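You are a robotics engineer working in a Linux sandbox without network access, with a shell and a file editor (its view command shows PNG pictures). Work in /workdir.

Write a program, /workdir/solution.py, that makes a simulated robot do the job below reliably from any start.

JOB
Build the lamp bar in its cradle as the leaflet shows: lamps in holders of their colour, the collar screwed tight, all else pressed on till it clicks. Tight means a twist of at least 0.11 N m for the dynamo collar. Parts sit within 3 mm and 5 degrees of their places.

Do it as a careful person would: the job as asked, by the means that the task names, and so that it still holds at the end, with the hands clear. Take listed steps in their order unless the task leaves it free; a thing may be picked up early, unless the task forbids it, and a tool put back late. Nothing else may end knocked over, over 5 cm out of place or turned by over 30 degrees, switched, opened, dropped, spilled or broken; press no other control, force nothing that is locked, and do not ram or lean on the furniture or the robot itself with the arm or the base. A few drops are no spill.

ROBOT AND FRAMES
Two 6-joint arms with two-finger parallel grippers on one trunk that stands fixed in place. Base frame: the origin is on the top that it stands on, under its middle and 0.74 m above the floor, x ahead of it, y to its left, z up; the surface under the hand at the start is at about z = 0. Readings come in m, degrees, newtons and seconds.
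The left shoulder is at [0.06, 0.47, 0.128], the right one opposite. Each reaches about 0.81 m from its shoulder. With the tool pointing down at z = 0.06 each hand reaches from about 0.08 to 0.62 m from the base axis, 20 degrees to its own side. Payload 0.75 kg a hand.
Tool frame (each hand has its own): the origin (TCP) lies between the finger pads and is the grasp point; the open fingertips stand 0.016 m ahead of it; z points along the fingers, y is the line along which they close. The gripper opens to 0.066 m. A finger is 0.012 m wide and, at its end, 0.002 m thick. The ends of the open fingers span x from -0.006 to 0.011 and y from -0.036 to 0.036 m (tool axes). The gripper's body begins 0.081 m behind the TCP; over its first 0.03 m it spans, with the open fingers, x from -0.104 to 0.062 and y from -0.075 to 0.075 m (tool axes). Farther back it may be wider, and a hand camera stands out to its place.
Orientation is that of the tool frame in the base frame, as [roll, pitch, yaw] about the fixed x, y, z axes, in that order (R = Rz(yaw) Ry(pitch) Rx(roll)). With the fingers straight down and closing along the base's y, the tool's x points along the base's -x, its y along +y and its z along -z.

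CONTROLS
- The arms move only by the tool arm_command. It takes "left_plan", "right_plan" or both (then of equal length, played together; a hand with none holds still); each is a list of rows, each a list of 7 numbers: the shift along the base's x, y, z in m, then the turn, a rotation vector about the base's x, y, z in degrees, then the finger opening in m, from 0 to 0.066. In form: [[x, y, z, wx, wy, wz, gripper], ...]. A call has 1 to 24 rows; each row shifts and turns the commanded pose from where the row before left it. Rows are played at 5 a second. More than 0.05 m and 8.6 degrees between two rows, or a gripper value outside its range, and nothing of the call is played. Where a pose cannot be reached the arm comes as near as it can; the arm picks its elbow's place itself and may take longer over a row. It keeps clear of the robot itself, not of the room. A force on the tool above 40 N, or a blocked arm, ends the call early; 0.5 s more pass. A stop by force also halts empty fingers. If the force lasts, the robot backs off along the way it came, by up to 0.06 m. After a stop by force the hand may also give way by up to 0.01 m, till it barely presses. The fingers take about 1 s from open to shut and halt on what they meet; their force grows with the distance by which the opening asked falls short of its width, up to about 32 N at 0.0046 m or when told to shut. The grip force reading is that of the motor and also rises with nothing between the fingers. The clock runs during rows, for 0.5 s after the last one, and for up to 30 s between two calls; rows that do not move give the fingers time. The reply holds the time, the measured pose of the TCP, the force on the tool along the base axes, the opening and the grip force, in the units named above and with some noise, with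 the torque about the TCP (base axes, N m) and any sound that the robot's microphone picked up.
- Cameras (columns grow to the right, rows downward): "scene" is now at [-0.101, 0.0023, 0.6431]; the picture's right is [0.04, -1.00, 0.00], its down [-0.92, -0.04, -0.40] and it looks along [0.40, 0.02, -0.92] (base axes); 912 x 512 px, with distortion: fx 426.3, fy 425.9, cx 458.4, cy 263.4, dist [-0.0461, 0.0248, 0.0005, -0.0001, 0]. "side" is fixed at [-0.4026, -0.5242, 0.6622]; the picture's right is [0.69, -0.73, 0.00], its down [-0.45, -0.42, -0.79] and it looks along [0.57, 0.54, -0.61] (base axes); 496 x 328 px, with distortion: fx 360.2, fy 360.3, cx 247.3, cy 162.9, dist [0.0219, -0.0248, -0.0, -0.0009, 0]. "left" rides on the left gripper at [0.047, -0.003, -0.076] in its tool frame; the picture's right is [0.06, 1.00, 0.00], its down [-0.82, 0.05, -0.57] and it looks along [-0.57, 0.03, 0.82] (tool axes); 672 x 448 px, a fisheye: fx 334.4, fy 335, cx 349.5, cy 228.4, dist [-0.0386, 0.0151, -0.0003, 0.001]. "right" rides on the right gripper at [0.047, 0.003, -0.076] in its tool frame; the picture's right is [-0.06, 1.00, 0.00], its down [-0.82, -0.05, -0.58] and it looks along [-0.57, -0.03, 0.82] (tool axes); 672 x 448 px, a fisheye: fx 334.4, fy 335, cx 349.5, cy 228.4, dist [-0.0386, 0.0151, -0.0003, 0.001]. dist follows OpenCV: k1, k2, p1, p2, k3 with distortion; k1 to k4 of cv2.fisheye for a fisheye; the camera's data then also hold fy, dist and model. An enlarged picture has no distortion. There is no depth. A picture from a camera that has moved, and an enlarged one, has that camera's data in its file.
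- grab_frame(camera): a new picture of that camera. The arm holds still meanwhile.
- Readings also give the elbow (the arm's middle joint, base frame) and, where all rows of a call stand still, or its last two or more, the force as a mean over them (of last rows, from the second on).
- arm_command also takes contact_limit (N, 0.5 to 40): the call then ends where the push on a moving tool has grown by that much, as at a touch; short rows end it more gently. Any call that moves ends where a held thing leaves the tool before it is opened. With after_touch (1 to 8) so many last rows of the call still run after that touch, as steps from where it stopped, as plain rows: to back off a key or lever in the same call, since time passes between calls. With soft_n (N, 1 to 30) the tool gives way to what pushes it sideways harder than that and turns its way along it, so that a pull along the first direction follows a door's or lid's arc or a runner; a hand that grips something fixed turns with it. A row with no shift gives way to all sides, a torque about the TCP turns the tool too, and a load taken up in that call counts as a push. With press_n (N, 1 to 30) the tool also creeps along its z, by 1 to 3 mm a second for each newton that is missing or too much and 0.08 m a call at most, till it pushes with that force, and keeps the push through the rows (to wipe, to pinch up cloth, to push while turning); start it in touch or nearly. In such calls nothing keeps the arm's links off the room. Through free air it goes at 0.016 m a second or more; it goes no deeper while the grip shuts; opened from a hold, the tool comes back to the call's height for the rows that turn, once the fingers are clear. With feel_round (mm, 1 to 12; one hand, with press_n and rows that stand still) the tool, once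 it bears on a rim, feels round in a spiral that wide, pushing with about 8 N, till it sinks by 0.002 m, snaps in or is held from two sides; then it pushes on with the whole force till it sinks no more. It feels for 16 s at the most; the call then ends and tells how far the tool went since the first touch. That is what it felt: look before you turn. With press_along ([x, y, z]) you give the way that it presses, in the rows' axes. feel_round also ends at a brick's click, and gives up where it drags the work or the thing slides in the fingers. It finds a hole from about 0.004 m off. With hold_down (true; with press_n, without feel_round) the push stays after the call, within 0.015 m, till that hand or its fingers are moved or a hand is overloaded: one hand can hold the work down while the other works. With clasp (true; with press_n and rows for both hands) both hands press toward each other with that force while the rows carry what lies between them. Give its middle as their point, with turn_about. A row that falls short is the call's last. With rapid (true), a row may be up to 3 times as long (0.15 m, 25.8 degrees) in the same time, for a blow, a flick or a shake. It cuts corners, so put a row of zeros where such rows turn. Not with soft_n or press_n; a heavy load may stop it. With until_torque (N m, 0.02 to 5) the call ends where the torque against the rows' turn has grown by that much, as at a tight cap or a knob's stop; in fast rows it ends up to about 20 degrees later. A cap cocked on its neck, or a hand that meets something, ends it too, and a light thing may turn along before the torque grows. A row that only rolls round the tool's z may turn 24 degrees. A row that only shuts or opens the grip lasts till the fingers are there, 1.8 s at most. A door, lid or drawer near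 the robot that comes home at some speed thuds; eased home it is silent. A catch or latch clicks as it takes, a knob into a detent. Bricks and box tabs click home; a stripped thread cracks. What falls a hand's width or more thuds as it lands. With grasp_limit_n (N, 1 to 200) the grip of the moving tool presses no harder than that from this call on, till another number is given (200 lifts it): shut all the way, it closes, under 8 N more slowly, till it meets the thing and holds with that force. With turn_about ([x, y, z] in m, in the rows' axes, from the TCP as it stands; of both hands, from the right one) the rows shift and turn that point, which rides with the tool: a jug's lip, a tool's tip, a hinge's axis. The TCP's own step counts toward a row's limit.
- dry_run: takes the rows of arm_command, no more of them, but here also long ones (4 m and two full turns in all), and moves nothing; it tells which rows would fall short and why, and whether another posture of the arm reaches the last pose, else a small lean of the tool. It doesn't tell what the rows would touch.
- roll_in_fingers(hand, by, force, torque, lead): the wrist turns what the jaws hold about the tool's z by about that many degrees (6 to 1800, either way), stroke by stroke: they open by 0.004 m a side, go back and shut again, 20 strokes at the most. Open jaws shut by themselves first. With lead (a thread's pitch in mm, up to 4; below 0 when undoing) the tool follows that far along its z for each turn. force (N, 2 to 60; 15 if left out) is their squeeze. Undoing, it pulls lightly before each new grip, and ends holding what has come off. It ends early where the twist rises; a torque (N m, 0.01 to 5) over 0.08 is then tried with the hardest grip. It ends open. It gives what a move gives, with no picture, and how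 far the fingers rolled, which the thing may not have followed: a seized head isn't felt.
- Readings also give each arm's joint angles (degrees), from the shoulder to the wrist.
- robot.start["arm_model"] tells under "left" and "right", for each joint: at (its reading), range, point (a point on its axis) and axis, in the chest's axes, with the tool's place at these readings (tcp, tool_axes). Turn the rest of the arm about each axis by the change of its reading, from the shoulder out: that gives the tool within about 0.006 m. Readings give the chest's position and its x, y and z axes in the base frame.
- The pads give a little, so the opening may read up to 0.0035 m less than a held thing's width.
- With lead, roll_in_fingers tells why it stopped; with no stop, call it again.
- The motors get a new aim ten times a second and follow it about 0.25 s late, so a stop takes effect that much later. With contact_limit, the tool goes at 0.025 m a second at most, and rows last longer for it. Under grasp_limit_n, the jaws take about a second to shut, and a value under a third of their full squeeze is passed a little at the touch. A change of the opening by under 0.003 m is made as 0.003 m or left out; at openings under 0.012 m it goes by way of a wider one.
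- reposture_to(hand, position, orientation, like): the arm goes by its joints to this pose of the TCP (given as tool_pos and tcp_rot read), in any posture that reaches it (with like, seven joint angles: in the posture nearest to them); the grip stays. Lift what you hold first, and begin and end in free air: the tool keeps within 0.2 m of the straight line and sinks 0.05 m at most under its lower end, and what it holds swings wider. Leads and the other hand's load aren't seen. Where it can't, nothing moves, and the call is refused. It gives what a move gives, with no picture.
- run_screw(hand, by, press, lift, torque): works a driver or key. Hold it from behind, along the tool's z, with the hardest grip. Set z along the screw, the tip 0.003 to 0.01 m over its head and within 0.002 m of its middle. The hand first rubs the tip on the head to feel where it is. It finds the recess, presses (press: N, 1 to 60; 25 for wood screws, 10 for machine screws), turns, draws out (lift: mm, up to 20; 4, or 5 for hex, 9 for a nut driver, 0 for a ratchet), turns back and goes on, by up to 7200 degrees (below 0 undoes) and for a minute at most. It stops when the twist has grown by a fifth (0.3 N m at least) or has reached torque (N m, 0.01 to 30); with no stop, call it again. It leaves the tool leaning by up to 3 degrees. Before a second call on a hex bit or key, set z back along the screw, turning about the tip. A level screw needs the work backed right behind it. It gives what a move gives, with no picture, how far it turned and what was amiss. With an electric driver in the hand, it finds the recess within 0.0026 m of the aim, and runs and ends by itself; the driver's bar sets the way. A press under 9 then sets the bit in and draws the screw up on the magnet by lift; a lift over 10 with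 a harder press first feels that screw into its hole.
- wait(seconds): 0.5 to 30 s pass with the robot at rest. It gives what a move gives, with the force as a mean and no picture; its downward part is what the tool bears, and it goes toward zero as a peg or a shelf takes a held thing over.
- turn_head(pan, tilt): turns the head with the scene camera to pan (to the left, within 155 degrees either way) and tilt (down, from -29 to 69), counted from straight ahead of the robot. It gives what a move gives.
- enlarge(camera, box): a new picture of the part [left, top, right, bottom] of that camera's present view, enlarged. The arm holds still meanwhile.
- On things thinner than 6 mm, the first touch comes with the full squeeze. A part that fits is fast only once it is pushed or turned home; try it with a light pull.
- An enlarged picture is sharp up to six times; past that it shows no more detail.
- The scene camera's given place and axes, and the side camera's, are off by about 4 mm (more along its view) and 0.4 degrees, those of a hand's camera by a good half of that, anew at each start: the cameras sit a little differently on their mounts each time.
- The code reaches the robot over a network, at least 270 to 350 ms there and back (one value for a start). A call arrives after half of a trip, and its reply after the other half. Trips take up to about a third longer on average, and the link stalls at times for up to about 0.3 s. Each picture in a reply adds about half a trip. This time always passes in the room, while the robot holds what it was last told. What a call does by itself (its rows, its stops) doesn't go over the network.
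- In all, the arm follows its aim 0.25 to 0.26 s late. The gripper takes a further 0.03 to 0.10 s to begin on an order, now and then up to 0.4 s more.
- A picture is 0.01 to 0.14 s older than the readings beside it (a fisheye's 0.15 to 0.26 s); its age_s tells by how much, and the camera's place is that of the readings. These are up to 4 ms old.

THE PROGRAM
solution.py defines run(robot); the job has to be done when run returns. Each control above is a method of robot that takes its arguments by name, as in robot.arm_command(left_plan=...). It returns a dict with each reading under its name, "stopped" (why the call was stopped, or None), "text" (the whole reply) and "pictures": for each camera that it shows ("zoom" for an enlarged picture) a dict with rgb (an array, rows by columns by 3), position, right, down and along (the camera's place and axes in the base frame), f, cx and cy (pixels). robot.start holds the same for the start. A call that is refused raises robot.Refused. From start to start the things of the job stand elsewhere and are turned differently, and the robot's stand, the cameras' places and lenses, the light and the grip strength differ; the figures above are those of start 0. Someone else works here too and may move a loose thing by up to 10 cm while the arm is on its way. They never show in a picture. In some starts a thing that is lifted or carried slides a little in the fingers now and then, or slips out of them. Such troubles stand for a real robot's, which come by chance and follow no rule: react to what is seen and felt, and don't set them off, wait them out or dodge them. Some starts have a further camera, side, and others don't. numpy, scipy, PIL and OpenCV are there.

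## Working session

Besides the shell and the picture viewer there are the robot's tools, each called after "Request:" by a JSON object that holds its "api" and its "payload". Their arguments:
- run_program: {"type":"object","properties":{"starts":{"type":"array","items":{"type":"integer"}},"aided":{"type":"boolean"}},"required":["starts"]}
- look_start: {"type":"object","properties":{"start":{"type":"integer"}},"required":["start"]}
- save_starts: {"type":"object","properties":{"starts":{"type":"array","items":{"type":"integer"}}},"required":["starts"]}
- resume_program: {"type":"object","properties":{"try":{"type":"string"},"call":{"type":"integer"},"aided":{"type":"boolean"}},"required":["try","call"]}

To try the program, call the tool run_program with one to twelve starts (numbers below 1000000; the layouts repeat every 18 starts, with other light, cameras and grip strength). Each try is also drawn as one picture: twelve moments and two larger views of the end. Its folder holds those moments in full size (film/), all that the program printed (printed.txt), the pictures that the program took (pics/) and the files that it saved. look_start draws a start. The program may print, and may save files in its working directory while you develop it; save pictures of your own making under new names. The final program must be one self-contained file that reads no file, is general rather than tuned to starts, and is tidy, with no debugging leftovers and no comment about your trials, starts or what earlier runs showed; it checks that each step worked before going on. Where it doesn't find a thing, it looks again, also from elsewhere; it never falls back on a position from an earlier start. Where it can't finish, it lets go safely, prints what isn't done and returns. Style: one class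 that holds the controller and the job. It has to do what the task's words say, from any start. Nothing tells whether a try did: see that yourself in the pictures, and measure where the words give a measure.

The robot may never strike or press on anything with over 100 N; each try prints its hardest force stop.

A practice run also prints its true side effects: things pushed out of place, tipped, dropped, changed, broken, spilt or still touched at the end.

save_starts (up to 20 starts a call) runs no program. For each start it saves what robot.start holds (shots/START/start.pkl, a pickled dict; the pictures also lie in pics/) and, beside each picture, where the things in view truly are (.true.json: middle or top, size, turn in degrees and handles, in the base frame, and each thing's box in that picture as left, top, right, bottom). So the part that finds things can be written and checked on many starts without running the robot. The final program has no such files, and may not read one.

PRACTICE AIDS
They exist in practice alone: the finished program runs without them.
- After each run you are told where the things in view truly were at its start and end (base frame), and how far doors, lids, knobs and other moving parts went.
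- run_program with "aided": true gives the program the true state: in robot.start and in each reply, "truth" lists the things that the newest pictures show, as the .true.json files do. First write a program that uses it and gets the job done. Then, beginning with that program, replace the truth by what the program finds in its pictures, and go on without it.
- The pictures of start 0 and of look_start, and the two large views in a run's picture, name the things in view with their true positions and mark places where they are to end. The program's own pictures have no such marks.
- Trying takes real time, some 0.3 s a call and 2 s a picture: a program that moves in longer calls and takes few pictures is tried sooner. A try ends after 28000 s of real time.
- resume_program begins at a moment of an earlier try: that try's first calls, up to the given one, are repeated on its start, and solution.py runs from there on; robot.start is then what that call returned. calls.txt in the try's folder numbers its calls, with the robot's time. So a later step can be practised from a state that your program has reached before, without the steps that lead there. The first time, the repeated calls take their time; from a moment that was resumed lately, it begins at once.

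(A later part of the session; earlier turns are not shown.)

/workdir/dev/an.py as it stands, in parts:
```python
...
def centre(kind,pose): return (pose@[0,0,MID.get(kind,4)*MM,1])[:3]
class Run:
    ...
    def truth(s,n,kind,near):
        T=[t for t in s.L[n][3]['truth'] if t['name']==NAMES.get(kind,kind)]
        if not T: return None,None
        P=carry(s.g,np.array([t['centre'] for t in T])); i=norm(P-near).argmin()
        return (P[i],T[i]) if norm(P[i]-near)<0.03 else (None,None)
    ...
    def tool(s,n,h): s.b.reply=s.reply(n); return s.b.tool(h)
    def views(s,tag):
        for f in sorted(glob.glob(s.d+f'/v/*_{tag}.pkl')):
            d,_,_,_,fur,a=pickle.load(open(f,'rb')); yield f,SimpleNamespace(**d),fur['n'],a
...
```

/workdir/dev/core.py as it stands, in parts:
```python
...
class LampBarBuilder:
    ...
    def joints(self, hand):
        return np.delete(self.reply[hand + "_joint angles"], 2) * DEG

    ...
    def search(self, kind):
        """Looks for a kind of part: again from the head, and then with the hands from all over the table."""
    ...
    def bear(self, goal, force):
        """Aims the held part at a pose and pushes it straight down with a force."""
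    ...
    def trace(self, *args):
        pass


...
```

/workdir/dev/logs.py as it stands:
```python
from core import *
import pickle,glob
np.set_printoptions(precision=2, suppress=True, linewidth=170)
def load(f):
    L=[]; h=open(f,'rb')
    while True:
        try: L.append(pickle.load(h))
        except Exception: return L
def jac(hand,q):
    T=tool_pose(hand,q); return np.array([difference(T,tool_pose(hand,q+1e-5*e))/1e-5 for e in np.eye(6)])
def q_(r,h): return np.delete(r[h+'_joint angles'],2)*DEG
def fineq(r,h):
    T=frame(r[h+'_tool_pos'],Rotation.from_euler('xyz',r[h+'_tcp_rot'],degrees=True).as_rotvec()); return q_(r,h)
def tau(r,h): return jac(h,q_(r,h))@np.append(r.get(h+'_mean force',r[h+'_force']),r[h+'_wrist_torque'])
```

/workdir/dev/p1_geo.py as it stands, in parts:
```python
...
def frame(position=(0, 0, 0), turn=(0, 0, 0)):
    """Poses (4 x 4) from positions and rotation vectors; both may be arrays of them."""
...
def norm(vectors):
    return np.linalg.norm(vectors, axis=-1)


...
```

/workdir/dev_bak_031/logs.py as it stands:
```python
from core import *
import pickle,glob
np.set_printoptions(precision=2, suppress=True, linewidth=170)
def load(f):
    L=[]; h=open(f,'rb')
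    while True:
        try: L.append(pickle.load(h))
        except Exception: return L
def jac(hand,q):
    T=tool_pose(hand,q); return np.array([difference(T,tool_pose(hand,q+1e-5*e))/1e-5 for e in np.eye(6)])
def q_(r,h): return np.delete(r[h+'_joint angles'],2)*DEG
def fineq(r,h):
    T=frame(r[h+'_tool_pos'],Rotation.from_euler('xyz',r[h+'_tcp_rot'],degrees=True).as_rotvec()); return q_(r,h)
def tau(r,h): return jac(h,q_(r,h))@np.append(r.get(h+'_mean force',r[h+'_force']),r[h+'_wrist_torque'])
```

Request:
{"api": "run_program", "payload": {"starts": [1,2,6,7], "aided": true}}

```text
start 1: the program ran to its end; ended at 998 s after 409 calls; force stops 0; side effects: nl bar tipped; picture: runs/035_start1/film.png
truly, at the start (base frame, m): dynamo middle [0.306, -0.232, 0.012], turned -177.0 degrees; dynamo collar middle [0.503, -0.215, 0.021], turned -159.0 degrees; blinker block middle [0.365, -0.398, 0.007], turned -11.0 degrees; red lamp middle [0.349, 0.367, 0.007], turned 80.0 degrees; green lamp middle [0.336, 0.118, 0.007], turned -111.0 degrees; yellow lamp middle [0.31, 0.305, 0.007], turned -173.0 degrees; yellow lamp middle [0.463, 0.016, 0.007], turned 68.0 degrees; green lamp middle [0.498, 0.165, 0.007], turned 53.0 degrees; red lamp middle [0.255, 0.278, 0.007], turned 153.0 degrees; lamp lens middle [0.341, 0.178, 0.013], turned -171.0 degrees; lamp lens middle [0.46, 0.434, 0.012], turned 120.0 degrees; lamp lens middle [0.432, 0.134, 0.018], turned -65.0 degrees; lamp lens middle [0.471, -0.128, 0.012], turned 30.0 degrees; lamp lens middle [0.225, 0.408, 0.012], turned -82.0 degrees; lamp lens middle [0.479, -0.04, 0.012], turned -107.0 degrees; propeller middle [0.291, -0.37, 0.008], turned 151.0 degrees
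truly, at the end (base frame, m): dynamo middle [0.327, 0.011, 0.058], turned -83.0 degrees; dynamo collar middle [0.336, 0.012, 0.047], turned -84.0 degrees; blinker block middle [0.352, -0.037, 0.037], turned 98.0 degrees; red lamp middle [0.32, 0.176, 0.034], turned 110.0 degrees; green lamp middle [0.326, 0.136, 0.035], turned 110.0 degrees; yellow lamp middle [0.331, 0.096, 0.036], turned 124.0 degrees; yellow lamp middle [0.355, -0.072, 0.04], turned -133.0 degrees; green lamp middle [0.36, -0.111, 0.041], turned -57.0 degrees; red lamp middle [0.072, 0.102, 0.007], turned -148.0 degrees; lamp lens middle [0.355, 0.176, 0.012], turned -176.0 degrees; lamp lens middle [0.46, 0.434, 0.012], turned 120.0 degrees; lamp lens middle [0.432, 0.134, 0.019], turned -33.0 degrees; lamp lens middle [0.471, -0.128, 0.012], turned 30.0 degrees; lamp lens middle [0.225, 0.408, 0.012], turned -82.0 degrees; lamp lens middle [0.479, -0.04, 0.012], turned -107.0 degrees; propeller middle [0.291, -0.37, 0.008], turned 151.0 degrees
blinker: the blinker is not where it was
red lamp: the board has come up in its cradle
Stopping: the board has come out of its place in the cradle
Not done: red lamp, lens, lens, lens, lens, lens, lens, propeller, cap
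tries 9 picks 13

start 2: the program ran to its end; ended at 1669 s after 770 calls; force stops 0; side effects: none; picture: runs/035_start2/film.png
truly, at the start (base frame, m): dynamo middle [0.294, -0.191, 0.012], turned -38.0 degrees; dynamo collar middle [0.471, -0.228, 0.021], turned 57.0 degrees; blinker block middle [0.313, -0.261, 0.007], turned 104.0 degrees; red lamp middle [0.488, 0.235, 0.007], turned -144.0 degrees; green lamp middle [0.227, 0.278, 0.007], turned -72.0 degrees; yellow lamp middle [0.475, 0.085, 0.007], turned -16.0 degrees; yellow lamp middle [0.204, 0.058, 0.007], turned -60.0 degrees; green lamp middle [0.451, 0.411, 0.007], turned -108.0 degrees; red lamp middle [0.373, 0.362, 0.007], turned 76.0 degrees; lamp lens middle [0.217, 0.351, 0.012], turned 91.0 degrees; lamp lens middle [0.199, 0.185, 0.012], turned -53.0 degrees; lamp lens middle [0.409, 0.279, 0.018], turned 142.0 degrees; lamp lens middle [0.535, 0.299, 0.012], turned -110.0 degrees; lamp lens middle [0.328, 0.114, 0.012], turned 173.0 degrees; lamp lens middle [0.465, -0.009, 0.012], turned 73.0 degrees; propeller middle [0.296, -0.342, 0.008], turned 17.0 degrees
truly, at the end (base frame, m): dynamo middle [0.27, 0.037, 0.06], turned 90.0 degrees; dynamo collar middle [0.27, 0.037, 0.045], turned 91.0 degrees; blinker block middle [0.27, -0.013, 0.031], turned 91.0 degrees; red lamp middle [0.271, -0.128, 0.034], turned 153.0 degrees; green lamp middle [0.271, -0.088, 0.034], turned -107.0 degrees; yellow lamp middle [0.271, -0.048, 0.034], turned -121.0 degrees; yellow lamp middle [0.27, 0.122, 0.034], turned 179.0 degrees; green lamp middle [0.27, 0.161, 0.034], turned 107.0 degrees; red lamp middle [0.27, 0.202, 0.034], turned 106.0 degrees; lamp lens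 middle [0.271, -0.128, 0.039], turned -120.0 degrees; lamp lens middle [0.27, 0.202, 0.039], turned 136.0 degrees; lamp lens middle [0.27, 0.162, 0.039], turned 149.0 degrees; lamp lens middle [0.271, -0.088, 0.039], turned -13.0 degrees; lamp lens middle [0.271, -0.048, 0.039], turned -16.0 degrees; lamp lens middle [0.27, 0.122, 0.039], turned 44.0 degrees; propeller middle [0.255, 0.039, 0.076], turned -90.0 degrees
lens: the lens is not between the fingers as it should be
lens: reposture_to was refused: it found no way there; nothing moved
lens: the lens is not between the fingers as it should be
The lamp bar is built.
tries 17 picks 29

start 6: the program ran to its end; ended at 1177 s after 316 calls; force stops 0; side effects: nl lamp2 is still touched; picture: runs/035_start6/film.png
truly, at the start (base frame, m): dynamo middle [0.298, -0.121, 0.012], turned -91.0 degrees; dynamo collar middle [0.315, -0.043, 0.021], turned -93.0 degrees; blinker block middle [0.19, -0.257, 0.007], turned 90.0 degrees; red lamp middle [0.335, 0.024, 0.007], turned -162.0 degrees; green lamp middle [0.205, 0.357, 0.007], turned 167.0 degrees; yellow lamp middle [0.328, 0.153, 0.007], turned -135.0 degrees; yellow lamp middle [0.116, 0.331, 0.007], turned -15.0 degrees; green lamp middle [0.322, 0.326, 0.007], turned -166.0 degrees; red lamp middle [0.103, 0.224, 0.007], turned 126.0 degrees; lamp lens middle [0.165, 0.236, 0.012], turned 164.0 degrees; lamp lens middle [0.029, 0.309, 0.012], turned -59.0 degrees; lamp lens middle [0.168, 0.198, 0.013], turned 140.0 degrees; lamp lens middle [0.174, 0.111, 0.012], turned 140.0 degrees; lamp lens middle [0.418, 0.283, 0.012], turned -61.0 degrees; lamp lens middle [0.285, 0.255, 0.018], turned -76.0 degrees; propeller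 middle [0.308, -0.344, 0.008], turned -113.0 degrees
truly, at the end (base frame, m): dynamo middle [0.12, -0.014, 0.06], turned -89.0 degrees; dynamo collar middle [0.12, -0.014, 0.045], turned -77.0 degrees; blinker block middle [0.12, -0.064, 0.031], turned -90.0 degrees; red lamp middle [0.119, 0.15, 0.034], turned 86.0 degrees; green lamp middle [0.119, 0.111, 0.034], turned 81.0 degrees; yellow lamp middle [0.364, -0.439, 0.283], turned -3.0 degrees; yellow lamp middle [0.12, 0.071, 0.034], turned 103.0 degrees; green lamp middle [0.322, 0.326, 0.007], turned -166.0 degrees; red lamp middle [0.103, 0.224, 0.007], turned 126.0 degrees; lamp lens middle [0.165, 0.236, 0.012], turned 164.0 degrees; lamp lens middle [0.029, 0.309, 0.012], turned -59.0 degrees; lamp lens middle [0.168, 0.198, 0.013], turned 140.0 degrees; lamp lens middle [0.174, 0.111, 0.012], turned 140.0 degrees; lamp lens middle [0.418, 0.283, 0.012], turned -61.0 degrees; lamp lens middle [0.285, 0.255, 0.018], turned -76.0 degrees; propeller middle [0.308, -0.344, 0.008], turned -113.0 degrees
yellow lamp: no clear way for the arm
Stopping: the yellow lamp cannot be put down
Not done: yellow lamp, green lamp, red lamp, lens, lens, lens, lens, lens, lens, propeller, cap
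tries 6 picks 7

start 7: the program ran to its end; ended at 917 s after 412 calls; force stops 0; side effects: none; picture: runs/035_start7/film.png
truly, at the start (base frame, m): dynamo middle [0.461, -0.148, 0.012], turned 136.0 degrees; dynamo collar middle [0.303, -0.226, 0.021], turned 2.0 degrees; blinker block middle [0.4, -0.218, 0.007], turned 53.0 degrees; red lamp middle [0.436, 0.295, 0.013], turned 137.0 degrees; green lamp middle [0.406, 0.238, 0.013], turned 152.0 degrees; yellow lamp middle [0.186, -0.213, 0.007], turned -14.0 degrees; yellow lamp middle [0.323, 0.121, 0.007], turned -41.0 degrees; green lamp middle [0.463, -0.003, 0.007], turned -152.0 degrees; red lamp middle [0.476, 0.184, 0.007], turned 109.0 degrees; lamp lens middle [0.321, 0.088, 0.012], turned -84.0 degrees; lamp lens middle [0.298, 0.327, 0.012], turned -17.0 degrees; lamp lens middle [0.321, 0.265, 0.012], turned 110.0 degrees; lamp lens middle [0.332, 0.393, 0.012], turned -114.0 degrees; lamp lens middle [0.507, 0.251, 0.013], turned 179.0 degrees; lamp lens middle [0.483, 0.364, 0.012], turned -162.0 degrees; propeller middle [0.221, -0.377, 0.008], turned 45.0 degrees
truly, at the end (base frame, m): dynamo middle [0.27, 0.036, 0.065], turned -89.0 degrees; dynamo collar middle [0.27, 0.036, 0.051], turned 42.0 degrees; blinker block middle [0.27, -0.015, 0.038], turned 90.0 degrees; red lamp middle [0.27, 0.2, 0.034], turned 106.0 degrees; green lamp middle [0.27, 0.16, 0.036], turned 93.0 degrees; yellow lamp middle [0.27, 0.12, 0.037], turned -139.0 degrees; yellow lamp middle [0.271, -0.05, 0.042], turned 15.0 degrees; green lamp middle [0.271, -0.09, 0.043], turned -106.0 degrees; red lamp middle [0.156, 0.104, 0.007], turned -10.0 degrees; lamp lens middle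 [0.321, 0.088, 0.012], turned -84.0 degrees; lamp lens middle [0.298, 0.327, 0.012], turned -17.0 degrees; lamp lens middle [0.321, 0.265, 0.012], turned 110.0 degrees; lamp lens middle [0.332, 0.393, 0.012], turned -114.0 degrees; lamp lens middle [0.507, 0.251, 0.013], turned 179.0 degrees; lamp lens middle [0.483, 0.364, 0.012], turned -162.0 degrees; propeller middle [0.221, -0.377, 0.008], turned 45.0 degrees
red lamp: the board has come up in its cradle
Stopping: the board has come out of its place in the cradle
Not done: red lamp, lens, lens, lens, lens, lens, lens, propeller, cap
tries 13 picks 11
```

```bash
cd /workdir/runs; for s in 1 7; do echo "=== $s"; sed -n '/CHECKPOINT s08/,$p' 035_start$s/trace.txt | grep -v found | cut -c1-150 | head -75; done
```

```text
=== 1
CHECKPOINT s08 348
  cpu 128
  890 == red lamp [260.  278.2   6.9] left 2.481 lean 45 cam top 16  False
  #65 sight left red lamp [ 0.8  0.8  0.5 -0.  -0.   0.8] 1.65
  906 lower 12.0 [ 1.4  0.9 -0.4] [1.  0.5 2.6]
  908 lower 12.0 [ 1.5 -0.5  1.8] [-1.3  0.3  1.1]
  910 down [-1.2  1.6 -0.9] [ 1.4 -1.5  2. ]
  912 shut 12.6 [-2.4  1.1 -1.6]
  914 bring 0.712 [  80.7   42.9   69.7  -46.    47.1 -100.5]
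  #66 seat [ 0.15 -0.33 -0.32 -0.35  0.01 -0.18] 0.15
  #67 seat [0. 0. 0. 0. 0. 0.] 0.0
  #68 hold left red lamp [ 1.8 -0.7 -4.5  3.   5.7  0. ] [-0.01 -0.02 -0.  ]
  924 bring 0.487 [ 82.3  42.2  74.  -57.8  45.9 -89.3]
  #70 seat [ 0.16 -0.09 -0.02  0.   -0.1  -0.  ] 0.25
  #71 seat [-0.01 -0.   -0.   -0.    0.    0.  ] 0.19
  #72 hold left red lamp [-0.3  0.1  0.2 -0.1  0.1  0. ] [-0.01 -0.01 -0.  ]
  931 try 0 0 [ 0.8 -0.5 -0. ]
  936 lower 14.0 [ 1.1 -1.2 -0. ] [-1.1  2.1  1.5]
  937 lower 14.0 [ 1.   1.4 -1.4] [-2.1  7.8  1.2]
  938 lower 14.0 [-0.4 -0.8  1.6] [-0.5 -4.4  0.5]
  940 bear 1 36.975 [-0.3 -0.3 -1.2 -0.4  0.1 -0.1] [-0.7  2.1  1.5] 12.8 
  941 bear 1 36.163 [ 0.1 -0.1  3.2 -0.3  0.1 -0.1] [-2.9  9.8  5.3] 12.8 
  942 bear 7 32.408 [ 0.  -0.4  0.2 -0.1 -0.4  0.2] [-0.7  4.6  7.9] 12.8 
  944 bear 7 31.854 [ 0.1 -0.3  3.4 -0.1 -0.4 -0.3] [-0.5  3.2 11.3] 12.8 
  945 bear 12 31.298 [ 0.2 -0.3  3.4 -0.2 -0.   0.3] [-2.2  6.6 14.5] 12.8 
  947 bear 17 30.302 [ 0.  -0.5  2.5 -0.4 -0.1  0.3] [-0.9 -4.  21.2] 12.8 
  948 bear 23 29.067 [-0.2 -0.4  1.3 -0.2 -0.1 -0.2] [-0.1 -4.  24.8] 12.8 
  950 bear 29 26.184 [-0.5  0.3 -1.6  0.   0.3 -0.1] [-0.7  5.4 26.2] 12.9 
  951 bear 29 26.199 [-0.5  0.6 -1.6  0.1  0.4  0.1] [ 0.2  4.7 25.8] 12.8 
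  954 board [10.   9.4 13.   8.8 14.3]
red lamp: the board has come up in its cradle
  977 lower 6.0 [0.9 0.6 0.1] [-0.4 -1.4  0.9]
  978 bear 1 8.827 [-1.7 -0.6 -1.5  0.4  0.1 -0.5] [-0.2 -0.7  1.7] 12.6 
  980 bear 1 8.292 [-1.2 -1.   3.3 -0.4 -0.4 -0.1] [-1.4  5.6 13.7] 12.6 
  991 board [0.  1.  2.1 2.4 1. ]
Stopping: the board has come out of its place in the cradle
Not done: red lamp, lens, lens, lens, lens, lens, lens, propeller, cap
=== 7
CHECKPOINT s08 339
  cpu 125
  805 == red lamp [483.6 183.5   7. ] left 2.572 lean 45 cam side 9  False
  #69 sight left red lamp [-0.4 -0.9 -0.3  0.   0.  -0.7] 1.63
  820 lower 12.0 [-0.6  1.1 -0.1] [ 0.5 -0.9  2.8]
  821 down [0.8 0.3 0.5] [ 0.6 -0.4  1.8]
  824 shut 12.5 [1.1 0.2 0.7]
  825 bring 0.88 [ 65.5  37.1  80.4  42.4  25.  -57.2]
  #70 seat [-0.47 -0.04  0.38 -0.1  -0.35 -0.27] 0.48
  #71 seat [-0.03 -0.05 -0.02 -0.   -0.    0.09] 0.41
  #72 hold left red lamp [-0.1  1.1  1.4 -0.4  0.1  0. ] [-0.39 -0.    0.  ]
  833 try 0 0 [ 0.1 -1.  -0. ]
  838 lower 14.0 [-0.9  1.3 -1.7] [-1.7  1.8  0.9]
  839 lower 14.0 [ 1.2 -2.3  2.4] [-0.6 -0.2  1.8]
  840 lower 14.0 [-1.3 -0.  -1.1] [-3.5  5.9  0.8]
  842 lower 14.0 [-1.   1.6 -2.5] [-1.5  2.4  0.2]
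  843 lower 14.0 [ 0.9 -2.2  3.2] [ 0.3 -0.1  1.9]
  844 bear 1 38.446 [-0.3 -0.   1.4  0.   0.2  0.1] [-2.4  5.3  3.5] 12.9 
  845 bear 1 38.072 [-0.2 -1.   3.6 -0.7  0.1  0. ] [-0.7  6.8  7.6] 12.9 
  846 bear 4 38.06 [-0.2 -1.   4.  -0.6  0.1  0. ] [-2.8  9.9  7.8] 12.9 
  849 board [37.2 16.6 15.5 18.1 13.6]
  849 bring 0.876 [ 65.7  37.5  79.8  41.1  25.2 -56. ]
  #74 seat [-0.31 -1.    0.18 -0.04 -0.33 -0.26] 0.46
  #75 seat [ 0.12 -0.61  0.01  0.   -0.   -0.09] 0.4
  #76 hold left red lamp [ 0.1 -0.4  0.3  0.9 -0.8 -0. ] [-0.96 -0.01  0.  ]
  854 try 0 0 [ 0.1 -1.  -0. ]
  859 lower 14.0 [ 1.   0.3 -0.7] [0.4 0.  1.7]
  860 lower 14.0 [-1.3 -0.3 -0.3] [-2.5  6.   0.8]
  861 lower 14.0 [1.1 0.7 0.1] [ 0.4 -2.3  2.3]
  862 lower 14.0 [ 0.8 -0.7  0.6] [-2.3  5.1 -0.8]
  864 bear 1 40.386 [ 0.5 -0.1  1.  -0.3  0.2  0.3] [ 0.4 -1.2  2.3] 12.9 
  865 bear 1 40.282 [ 0.4 -0.2  3.9 -0.3  0.   0.1] [-2.6  7.9  8.5] 12.9 
  866 bear 4 40.299 [ 0.3 -0.3  4.  -0.4 -0.3 -0.1] [-0.7  6.4 10.1] 12.9 
  869 board [35.3 13.9 15.2 16.4 16. ]
  869 bring 0.89 [ 65.3  37.4  80.5  44.8  24.9 -59.2]
  #78 seat [ 0.73  0.25  0.75  0.13 -0.27  0.31] 0.52
  #79 seat [ 0.81 -0.54  0.03 -0.   -0.    0.11] 0.52
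  #80 hold left red lamp [ 0.1  1.2  0.2  0.3  0.5 -0. ] [-0.61 -0.01  0.01]
  874 try 1.8 0 [ 0.1 -1.  -0. ]
  879 lower 14.0 [-1.7 -0.2 -2.7] [-3.   5.1  1.3]
  880 lower 14.0 [ 0.5 -0.6 -0.5] [ 0.1 -0.3  1.3]
  881 bear 1 40.582 [-0.9  0.6 -0.5  0.2  0.3 -0.3] [-2.9  5.2  1.8] 12.9 
  883 bear 1 40.089 [ 0.3 -1.2  3.5 -0.6  0.3  0.1] [-0.6  5.1  9.8] 12.9 
  884 bear 4 39.94 [-0.4 -0.8  3.9 -0.4  0.1 -0.1] [-0.2  4.8  9.5] 12.9 
  887 board [13.8 13.9 26.4 13.6 16.2]
red lamp: the board has come up in its cradle
  899 lower 6.0 [ 0.3  0.5 -0.6] [-0.2 -0.4  2. ]
  900 bear 1 9.524 [-0.2  0.2 -1.5 -0.  -0.  -0.1] [ 0.  -0.4  1.4] 12.9 
  901 bear 1 7.38 [ 0.1  0.8  1.9  0.3 -0.2  0.1] [-0.4  8.8  6.2] 12.9 
  902 bear 1 7.376 [ 0.2  0.5  2.3  0.3 -0.3  0.1] [-0.9  0.4  8. ] 12.9 
  911 board [11.3  9.8 40.8 12.8 14.4]
Stopping: the board has come out of its place in the cradle
Not done: red lamp, lens, lens, lens, lens, lens, lens, propeller, cap
```

```bash
cd /workdir/runs; sed -n '/CHECKPOINT s06/,$p' 035_start6/trace.txt | grep -v found | cut -c1-150 | head -40; grep -E "^[a-zA-Z]| == | try |seated" 035_start2/trace.txt | grep -v CHECK | cut -c1-120
```

```text
CHECKPOINT s06 301
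  cpu 96
  1140 == yellow lamp [319.4 155.7   7.1] right 3.511 lean 135 cam side 16  [ -86.4 -114.9    7. ]
  #55 sight right yellow lamp [-1.1  0.   0.4 -0.2  0.2  1.3] 1.64
  1161 lower 12.0 [-1.2  1.3 -1.3] [0.2 1.5 1.3]
  1162 lower 12.0 [-1.5  0.8  0.7] [-0.5 -0.8  2.2]
  1163 down [-0.9  1.4  0.4] [-1.5 -1.9  0.2]
  1165 shut 12.9 [-1.   1.6  0.8]
yellow lamp: no clear way for the arm
Stopping: the yellow lamp cannot be put down
Not done: yellow lamp, green lamp, red lamp, lens, lens, lens, lens, lens, lens, propeller, cap
  149 == dynamo [ 316.2 -170.    12. ] right 2.109 lean 60 cam top 9  False
  185 try 0 0 [ 0.8  0.6 -0. ]
  200 seated [-0.   0.2  1.1  0.2 -0.1 -0.1] [ 0.8  0.6 -0. ]
  204 == collar [ 476.7 -227.     0.1] right 0.972 lean 0 cam top 16  False
  226 try 0 0 [ 0.3  0.9 -0. ]
  245 seated [-0.2  0.2  6.6  0.2 -0.1 -0.1] [ 0.3  0.9 -0. ]
  496 == blinker [ 310.1 -262.6    6.7] right 5.398 lean 90 cam top 16 endwise [ 156.2 -110.3    6.6]
  528 == blinker [ 156.  -110.     6.6] right 2.763 lean 60 cam side 16  False
  557 try 0 0 [ 1. -0. -0.]
  570 seated [ 0.7 -0.1 -0.1  0.4 -0.1 -0.1] [ 1. -0. -0.]
  574 == yellow lamp [205.2  60.6   7. ] left 2.334 lean 105 cam side 16  [157.2 107.7   7. ]
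  614 == yellow lamp [157.8 107.1   7. ] left 1.256 lean 60 cam side 16  False
  632 try 0 0 [ 0.3 -1.  -0. ]
  643 seated [-0.5 -0.2 -0.1  0.1 -0.   0. ] [ 0.3 -1.  -0. ]
  646 == green lamp [453.5 416.4   7. ] left 1.453 lean 60 cam side 16  False
  670 try 0 0 [ 0.3 -1.  -0. ]
  685 seated [ 0.3 -0.7  0.3 -0.5 -0.2 -0.1] [ 0.3 -1.  -0. ]
  689 == red lamp [374.2 359.2   7. ] left 1.446 lean 60 cam side 16  False
  714 try 0 0 [ 0.3 -1.  -0. ]
  728 seated [-0.1  0.3 -0.9  0.2 -0.3 -0.1] [ 0.3 -1.  -0. ]
  732 == yellow lamp [480.7  89.8   6.8] left 3.651 lean 105 cam side 9  [157.4  27.8   7. ]
  773 == yellow lamp [156.9  27.8   7. ] right 1.657 lean 60 cam side 16  False
  799 try 0 0 [-0.2  1.  -0. ]
  811 seated [ 0.6  0.1 -0.8  0.2 -0.2 -0.1] [-0.2  1.  -0. ]
  816 == green lamp [229.5 273.6   7. ] left 2.606 lean 75 cam top 16  [ 161.4 -108.1    7. ]
  860 == green lamp [ 161.8 -108.9    7. ] right 1.375 lean 60 cam side 16  False
  885 try 0 0 [ 0.  1. -0.]
  898 seated [ 0.  -0.1 -0.5 -0.2 -0.1 -0. ] [ 0.  1. -0.]
  902 == red lamp [494.3 239.2   7. ] left 2.394 lean 45 cam top 16  False
  930 try 0 0 [ 0.8 -0.6 -0. ]
  944 seated [ 1.1  0.2  0.4 -0.1 -0.2  0.2] [ 0.8 -0.6 -0. ]
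  949 == lens [218.7 332.5  12.3] left 0.858 lean 52 cam side 16  False
lens: the lens is not between the fingers as it should be
  980 == lens [464.6 -24.2  12.1] left 2.185 lean 52 cam side 9  False
lens: reposture_to was refused: it found no way there; nothing moved
  1033 == lens [160.3 118.2  12.3] left 1.144 lean 45 cam side 16  False
  1064 try 0 0 [-1.  -0.3 -0. ]
  1078 seated [ 0.4  0.3 -0.3 -0.3  0.2 -0.2] [-1.  -0.3 -0. ]
  1082 == lens [420.9 266.6  17.4] left 2.161 lean 45 cam side 9  False
  1111 try 0 0 [ 1.  -0.2 -0. ]
  1125 seated [ 0.2  0.3  0.4 -0.3  0.   0.4] [ 1.  -0.2 -0. ]
  1129 == lens [220.9 334.1  12.4] left 0.754 lean 60 cam side 16  False
lens: the lens is not between the fingers as it should be
  1153 == lens [190.9 198.3  12.2] left 1.614 lean 75 cam side 16  [163.3 118.8  12.3]
  1196 == lens [162.7 119.1  12.3] left 0.757 lean 52 cam side 16  False
  1217 try 0 0 [ 0.7 -0.7 -0. ]
  1236 seated [ 1.  -1.1 -0.2 -0.4 -0.2  0.1] [ 0.7 -0.7 -0. ]
  1240 == lens [347.3 112.9  12.3] left 2.219 lean 105 cam side 16  [ 81.  -80.9  12.3]
  1301 == lens [ 80.9 -82.   12.3] right 1.007 lean 40 cam top 16  False
  1329 try 0 0 [-1.   0.1 -0. ]
  1344 seated [-0.3  0.2 -0.6  0.2  0.1  0. ] [-1.   0.1 -0. ]
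  1347 == lens [543.8 317.2  12.1] left 2.063 lean 105 cam side 16  [ 81.  -80.9  12.3]
  1398 == lens [ 79.9 -83.   12.3] right 0.957 lean 40 cam top 16  False
  1426 try 0 0 [-1.   0.1 -0. ]
  1440 seated [-0.2  0.4 -1.2  0.1  0.2  0. ] [-1.   0.1 -0. ]
  1444 == lens [220.5 334.   12.8] left 1.75 lean 75 cam top 16  [ 163.3 -118.8   12.3]
  1482 == lens [ 163.6 -120.2   12.3] right 0.575 lean 60 cam side 16  False
  1508 try 0 0 [ 0.5  0.9 -0. ]
  1522 seated [ 0.6  0.3 -0.2  0.4 -0.1  0.3] [ 0.5  0.9 -0. ]
  1526 == propeller [ 299.2 -326.5   -0.1] right 2.592 lean 45 cam top 16  False
  1552 try 0 0 [-0.9  0.5 -0. ]
  1573 seated [-0.2  0.2 -1.2  0.  -0.2  0.2] [-0.9  0.5 -0. ]
  1577 == cap [454.7 -84.3   8.8] right 2.915 lean 105 cam side 16  [ 161.5 -108.5    9. ]
  1618 == cap [ 161.8 -108.1    9. ] right 1.425 lean 60 cam side 16  False
  1644 try 0 0 [-0.2  1.  -0. ]
  1658 seated [-0.3 -0.1  0.4  0.4 -0.1  0.1] [-0.2  1.  -0. ]
The lamp bar is built.
```

```bash
cd /workdir/dev; cat > tr.py <<'EOF'
from an import *
# tr.py RUN t0 t1 name... : truth over time
L=load(f'/workdir/runs/{sys.argv[1]}/log.pkl'); t0,t1=map(float,sys.argv[2:4]); last=None; t=0
for e in L:
    r=e[3]; t=r.get('clock',t)
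    if not t0<=t<=t1: continue
    s=''
    for k in sys.argv[4:]:
        for T in r.get('truth',[]):
            if T['name']==k: s+=f" {k[-6:]} {np.round(np.array(T['centre'])*1000).astype(int)} t{T['tilt']:.0f}"
    if s!=last: print(e[0],e[1][:6],t,s, e[4].partition('heard')[2][:20])
    last=s
EOF
export OMP_NUM_THREADS=1; python tr.py 035_start1 850 960 'dynamo collar' 'red lamp'; python tr.py 035_start7 830 890 'dynamo collar' 'red lamp'
```

```text
325 arm_co 852.9  collar [270  36  45] t0 d lamp [270 201  34] t1 d lamp [255 278   7] t90 
340 arm_co 879.7  collar [270  36  45] t0 d lamp [270 200  34] t1 d lamp [255 278   7] t90 
341 arm_co 881.0  collar [270  37  45] t0 d lamp [270 201  34] t1 d lamp [255 278   7] t90 
345 arm_co 885.7  collar [270  36  45] t0 d lamp [270 201  34] t1 d lamp [255 278   7] t90 : snap
361 arm_co 914.5  collar [270  36  45] t0 d lamp [270 201  34] t1 d lamp [257 277  45] t91 
362 arm_co 918.1  collar [270  36  45] t0 d lamp [270 201  34] t1 d lamp [252  86 175] t102 
363 repost 919.8  collar [270  36  45] t0 d lamp [270 201  34] t1 d lamp [210 -11 179] t92 
364 arm_co 924.3  collar [270  36  45] t0 d lamp [270 201  34] t1 d lamp [ 270 -129   58] t0 
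366 enlarg 924.3  collar [270  36  45] t0 d lamp [270 201  34] t1 d lamp [ 270 -129   57] t0 
368 arm_co 930.6  collar [270  36  45] t0 d lamp [270 201  34] t1 d lamp [ 267 -129   62] t7 
372 arm_co 936.2  collar [270  36  45] t0 d lamp [270 201  34] t1 d lamp [ 268 -127   53] t7 
373 arm_co 937.3  collar [270  36  45] t0 d lamp [270 201  34] t1 d lamp [ 268 -130   53] t7 
374 arm_co 938.5  collar [270  36  45] t0 d lamp [270 201  34] t1 d lamp [ 269 -128   50] t7 
375 arm_co 939.8  collar [270  36  45] t0 d lamp [270 201  34] t1 d lamp [ 269 -129   45] t7 
376 arm_co 941.0  collar [270  36  45] t0 d lamp [270 201  34] t1 d lamp [ 269 -129   44] t7 
377 arm_co 942.5  collar [270  36  45] t0 d lamp [270 201  34] t1 d lamp [ 269 -129   40] t7 
379 arm_co 945.4  collar [270  36  45] t0 d lamp [270 200  34] t1 d lamp [ 269 -129   39] t7 
380 arm_co 946.9  collar [270  36  45] t0 d lamp [270 201  34] t1 d lamp [ 269 -129   39] t7 
381 arm_co 948.4  collar [270  36  45] t0 d lamp [270 201  34] t1 d lamp [ 269 -129   38] t7 
382 arm_co 949.6  collar [270  36  45] t0 d lamp [270 201  34] t1 d lamp [ 269 -128   38] t8 
384 arm_co 952.7  collar [270  36  45] t0 d lamp [270 201  34] t1 d lamp [ 269 -129   38] t7 
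385 arm_co 954.1  collar [270  37  59] t4 d lamp [270 200  35] t4 d lamp [ 269 -129   64] t7 
386 enlarg 954.1  collar [270  36  59] t4 d lamp [270 200  35] t4 d lamp [ 269 -129   65] t7 
388 arm_co 959.1  collar [271  36  60] t5 d lamp [270 199  35] t4 d lamp [ 270 -129   68] t8 
350 arm_co 830.9  collar [270  36  45] t0 d lamp [270 201  34] t0 d lamp [ 293 -107   95] t10 
351 arm_co 832.8  collar [270  36  45] t0 d lamp [270 201  34] t0 d lamp [ 266 -128   58] t1 
353 enlarg 832.8  collar [270  36  45] t0 d lamp [270 201  34] t0 d lamp [ 266 -128   57] t1 
355 arm_co 838.2  collar [270  36  45] t0 d lamp [270 201  34] t0 d lamp [ 271 -130   51] t0 
356 arm_co 839.3  collar [270  36  45] t0 d lamp [270 201  34] t0 d lamp [ 269 -127   46] t1 
357 arm_co 840.4  collar [270  36  45] t0 d lamp [270 201  34] t0 d lamp [ 272 -129   49] t0 
358 arm_co 841.5  collar [270  36  45] t0 d lamp [270 201  34] t0 d lamp [ 271 -131   50] t0 
359 arm_co 842.6  collar [270  36  45] t0 d lamp [270 201  34] t0 d lamp [ 270 -127   45] t1 
360 arm_co 843.9  collar [270  36  45] t0 d lamp [270 201  34] t0 d lamp [ 270 -129   42] t1 
361 arm_co 845.1  collar [270  36  45] t0 d lamp [270 201  34] t0 d lamp [ 270 -130   42] t0 
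362 arm_co 846.2  collar [270  36  45] t0 d lamp [270 201  34] t0 d lamp [ 270 -130   42] t1 
364 arm_co 849.0  collar [270  36  45] t0 d lamp [270 201  34] t0 d lamp [ 271 -131   58] t1 
367 arm_co 853.9  collar [270  36  45] t0 d lamp [270 201  34] t0 d lamp [ 270 -127   57] t1 
371 arm_co 859.0  collar [270  36  45] t0 d lamp [270 201  34] t0 d lamp [ 270 -130   50] t1 
372 arm_co 860.2  collar [270  36  45] t0 d lamp [270 201  34] t0 d lamp [ 272 -129   48] t1 
373 arm_co 861.2  collar [270  36  45] t0 d lamp [270 201  34] t0 d lamp [ 270 -130   48] t1 
374 arm_co 862.3  collar [270  36  45] t0 d lamp [270 201  34] t0 d lamp [ 270 -129   47] t1 
375 arm_co 863.8  collar [270  36  45] t0 d lamp [269 201  34] t0 d lamp [ 271 -130   44] t1 
378 arm_co 867.5  collar [270  36  45] t0 d lamp [269 201  34] t0 d lamp [ 271 -130   43] t1 
379 arm_co 869.0  collar [270  36  45] t0 d lamp [269 201  34] t0 d lamp [ 272 -131   59] t1 
380 enlarg 869.0  collar [270  36  45] t0 d lamp [269 201  34] t0 d lamp [ 272 -132   60] t1 
381 enlarg 869.0  collar [270  36  45] t0 d lamp [269 201  34] t0 d lamp [ 273 -132   60] t1 
382 arm_co 873.9  collar [270  36  45] t0 d lamp [269 201  34] t0 d lamp [ 270 -127   56] t1 
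384 enlarg 873.9  collar [270  36  45] t0 d lamp [269 201  34] t0 d lamp [ 270 -127   57] t1 
386 arm_co 879.1  collar [270  36  45] t0 d lamp [269 201  34] t0 d lamp [ 273 -131   52] t0 
387 arm_co 880.2  collar [270  36  45] t0 d lamp [269 201  34] t0 d lamp [ 271 -131   48] t0 
388 arm_co 881.3  collar [270  36  45] t0 d lamp [270 201  34] t0 d lamp [ 271 -131   44] t1 
389 arm_co 882.6  collar [270  36  45] t0 d lamp [269 201  34] t0 d lamp [ 272 -132   44] t4 
390 arm_co 884.1  collar [270  36  45] t0 d lamp [269 201  34] t0 d lamp [ 271 -131   44] t5 
391 arm_co 885.5  collar [270  36  46] t0 d lamp [270 201  34] t0 d lamp [ 270 -131   41] t6 
392 arm_co 887.0  collar [270  36  53] t2 d lamp [270 201  35] t2 d lamp [ 270 -131   55] t6 
393 enlarg 887.0  collar [270  36  53] t2 d lamp [270 201  35] t2 d lamp [ 270 -131   56] t6 
394 enlarg 887.0  collar [270  36  53] t3 d lamp [270 200  35] t2 d lamp [ 270 -131   56] t6 
```

View /workdir/runs/035_start1/film.png

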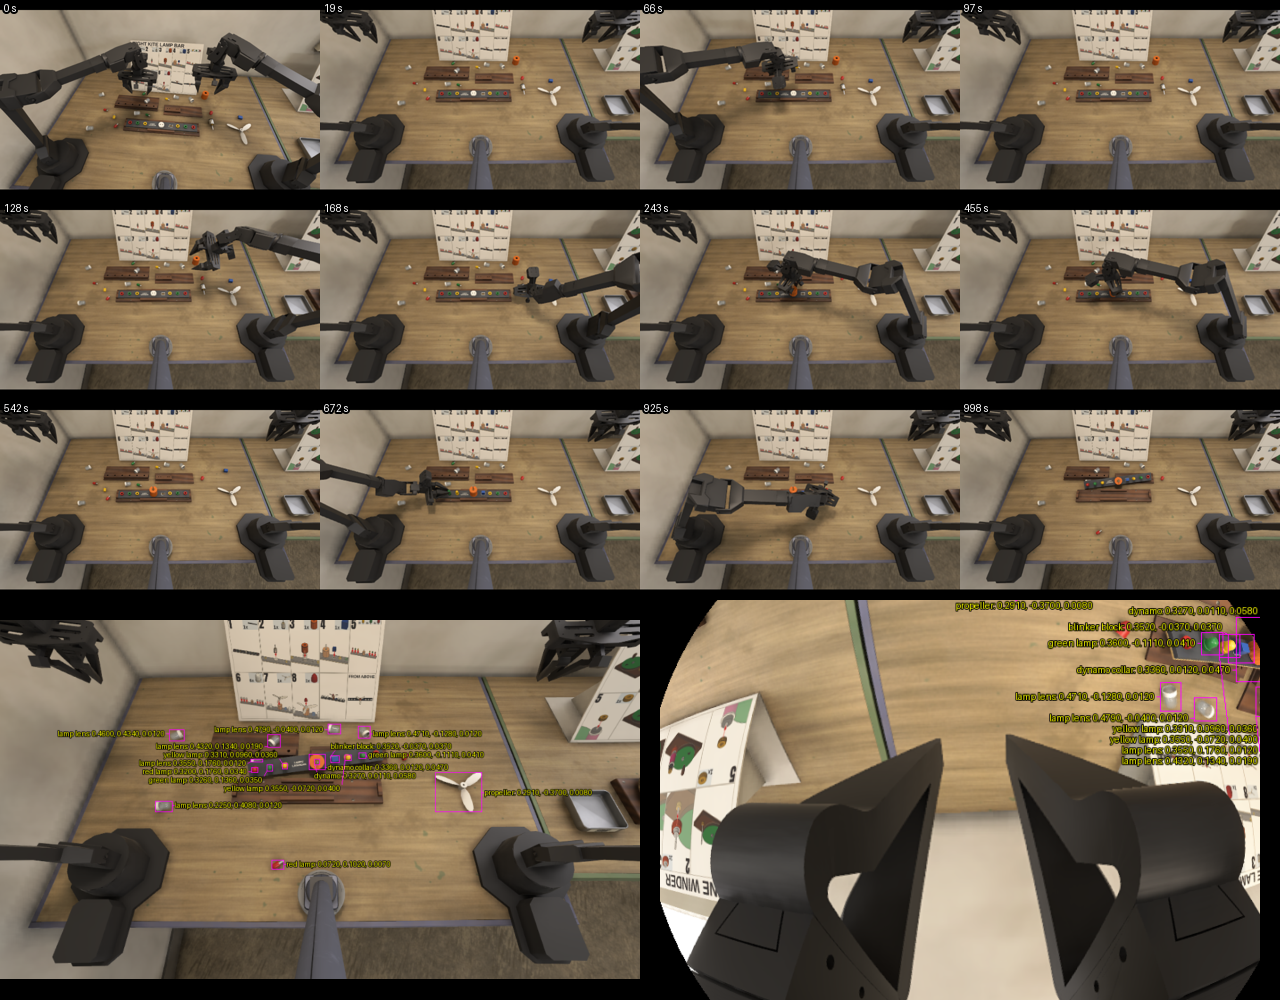

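```bash
cd /workdir/dev; cat > st.py <<'EOF'
from an import *
import re
# per try: kind, hand, reach, outcome, true tilt and offset when lined up
rows=[]
for d in sys.argv[1:]:
    R=Run(d); lines=open(R.d+'/trace.txt').read().split('\n'); kind=None
    clock={n:e[3]['clock'] for n,e in R.L.items() if 'clock' in e[3]}
    holds=list(R.views('hold')); 
    def at(t): return min(clock,key=lambda n:abs(clock[n]-t)-1e-6*n)
    i=0
    for i,l in enumerate(lines):
        w=l.split()
        if len(w)>2 and w[1]=='==':
            kind=l.split('== ')[1].split(' [')[0]; hand='left' if ' left ' in l else 'right'; lean=re.search(r'lean (\d+) cam (\w+)',l).groups()
        if len(w)>2 and w[1]=='try':
            j=i+1; low=[]; bear=[]
            while lines[j].split()[1:2] in (['lower'],['bear']):
                (low if 'lower' in lines[j] else bear).append(lines[j].split()); j+=1
            ok='seated' in lines[j]; n=at(float(low[-1][0])); T=R.tool(n,hand); q=R.b.joints(hand)/DEG
            p,t=R.truth(n,kind,T[:3,3])
            seats=[centre(kind,R.bar@frame((0,y*MM,z*MM))) for s in STEPS for k,y,z in s if k==kind]
            off=(p-min(seats,key=lambda s:norm(s-p)))*1000 if p is not None else np.full(3,np.nan)
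            print(d[-9:],f'{kind:11s}',hand[0],lean[0],lean[1][0],'r%3d'%(norm(T[:2,3]-SHOULDER[hand][:2])*1000),'q3 %3d'%q[2],'low',len(low),'bear',len(bear),'F',bear[-1][2] if bear else '-', 'off',off[:2].round(1),'tilt',t and t['tilt'],'ok' if ok else 'FAIL')
EOF
export OMP_NUM_THREADS=1; python st.py 032_start0 032_start3 032_start4 032_start5 035_start1 035_start2 035_start6 035_start7 > /tmp/st.txt; grep -E "lamp" /tmp/st.txt | awk '{$1=substr($1,1,2) substr($1,9); print}' | sort -k7,7 | cut -c1-100
```

```text
324 red lamp l 60 s r279 q3 155 low 3 bear 5 F 7 off [-0. -0.1] tilt 1 ok
320 red lamp l 60 s r301 q3 101 low 2 bear 5 F 7 off [ 0.1 -1.5] tilt 0 ok
356 red lamp l 60 s r309 q3 162 low 4 bear 6 F 12 off [-0.9 -1.5] tilt 1 ok
324 green lamp l 60 s r315 q3 162 low 4 bear 8 F 17 off [-1. -1.2] tilt 1 ok
320 green lamp l 60 s r321 q3 163 low 3 bear 6 F 7 off [0.1 0.5] tilt 1 ok
323 red lamp l 60 s r332 q3 155 low 1 bear 5 F 7 off [-0. -0.3] tilt 0 ok
351 red lamp l 60 s r332 q3 153 low 2 bear 5 F 7 off [ 1. -0.1] tilt 1 ok
352 red lamp l 60 s r334 q3 154 low 2 bear 6 F 12 off [-0. -0.2] tilt 1 ok
357 red lamp l 60 s r336 q3 154 low 5 bear 5 F 7 off [ 3. -1.2] tilt 1 ok
325 red lamp l 60 s r337 q3 153 low 4 bear 5 F 12 off [0. 1.] tilt 0 ok
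356 green lamp l 60 s r344 q3 155 low 2 bear 5 F 7 off [ 0.1 -0.5] tilt 1 ok
324 red lamp r 60 s r352 q3 156 low 2 bear 5 F 7 off [-0. -0.1] tilt 1 ok
324 yellow lamp l 60 s r353 q3 154 low 1 bear 7 F 12 off [-1. -0.2] tilt 1 ok
320 yellow lamp l 60 s r356 q3 155 low 4 bear 9 F 17 off [0.1 0.5] tilt 1 ok
351 green lamp l 60 s r363 q3 150 low 1 bear 6 F 7 off [ 1. -0.1] tilt 0 ok
323 green lamp l 60 s r364 q3 154 low 2 bear 5 F 12 off [-0. -1.3] tilt 1 ok
357 green lamp l 60 s r366 q3 150 low 1 bear 6 F 12 off [-0. -0.2] tilt 1 ok
352 green lamp l 60 s r367 q3 150 low 4 bear 6 F 7 off [-1. -1.2] tilt 0 ok
325 green lamp l 60 s r370 q3 149 low 2 bear 6 F 12 off [ 1. -1.] tilt 0 ok
356 yellow lamp l 60 s r387 q3 147 low 5 bear 6 F 12 off [ 1.1 -1.5] tilt 1 ok
325 red lamp r 60 s r389 q3 145 low 4 bear 5 F 7 off [1. 1.] tilt 1 ok
323 yellow lamp l 60 s r395 q3 146 low 4 bear 6 F 12 off [-0. -1.3] tilt 1 ok
351 yellow lamp l 60 s r396 q3 144 low 1 bear 6 F 12 off [ 1. -0.1] tilt 0 ok
352 yellow lamp l 60 s r397 q3 144 low 1 bear 5 F 7 off [1. 0.8] tilt 0 ok
325 yellow lamp l 60 s r404 q3 143 low 4 bear 5 F 7 off [ 1. -0.] tilt 0 ok
320 yellow lamp r 60 s r424 q3 143 low 3 bear 5 F 7 off [0.1 0.5] tilt 2 ok
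323 green lamp r 60 s r424 q3 140 low 4 bear 5 F 7 off [-0. 0.7] tilt 1 ok
325 green lamp r 60 s r424 q3 141 low 2 bear 5 F 7 off [ 1. -0.] tilt 1 ok
324 yellow lamp r 60 s r428 q3 141 low 4 bear 6 F 12 off [ 1. -1.1] tilt 1 ok
351 green lamp r 60 s r431 q3 138 low 1 bear 6 F 12 off [ 1. -0.1] tilt 1 ok
352 green lamp r 60 s r431 q3 134 low 2 bear 6 F 12 off [2. 0.8] tilt 0 ok
357 green lamp r 60 s r434 q3 132 low 2 bear 4 F 7 off [1. 0.8] tilt 1 ok
323 yellow lamp r 60 s r458 q3 134 low 2 bear 5 F 7 off [-0. -0.3] tilt 0 ok
352 yellow lamp r 60 s r465 q3 119 low 1 bear 6 F 12 off [-0. -0.2] tilt 1 ok
357 yellow lamp r 60 s r465 q3 134 low 1 bear 7 F 12 off [ 1. -0.2] tilt 1 ok
351 yellow lamp r 60 s r468 q3 117 low 3 bear 6 F 12 off [-1. -0.1] tilt 1 ok
325 yellow lamp l 52 t r560 q3 71 low 1 bear 6 F 12 off [ 1. -0.] tilt 0 ok
324 green lamp l 45 s r564 q3 61 low 3 bear 6 F 12 off [-0. 0.9] tilt 1 ok
320 green lamp l 52 t r568 q3 64 low 3 bear 6 F 12 off [-0.9 0.5] tilt 0 ok
320 red lamp l 45 s r599 q3 91 low 3 bear 5 F 12 off [1.1 0.5] tilt 0 ok
351 red lamp l 45 t r620 q3 73 low 3 bear 9 F 29 off [-1. 0.9] tilt 7 FAIL
357 yellow lamp r 52 t r623 q3 75 low 1 bear 6 F 12 off [-0. 0.8] tilt 0 ok
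357 red lamp l 45 s r625 q3 79 low 5 bear 3 F 4 off [-0. 1.8] tilt 1 FAIL
323 red lamp l 45 s r626 q3 80 low 1 bear 6 F 12 off [ 1. -0.3] tilt 0 ok
352 red lamp l 45 t r626 q3 67 low 2 bear 6 F 12 off [-0. -0.2] tilt 0 ok
357 red lamp l 45 s r627 q3 79 low 4 bear 3 F 4 off [-0. -0.2] tilt 1 FAIL
357 red lamp l 45 s r629 q3 79 low 2 bear 3 F 4 off [ 1. -2.2] tilt 0 FAIL
```

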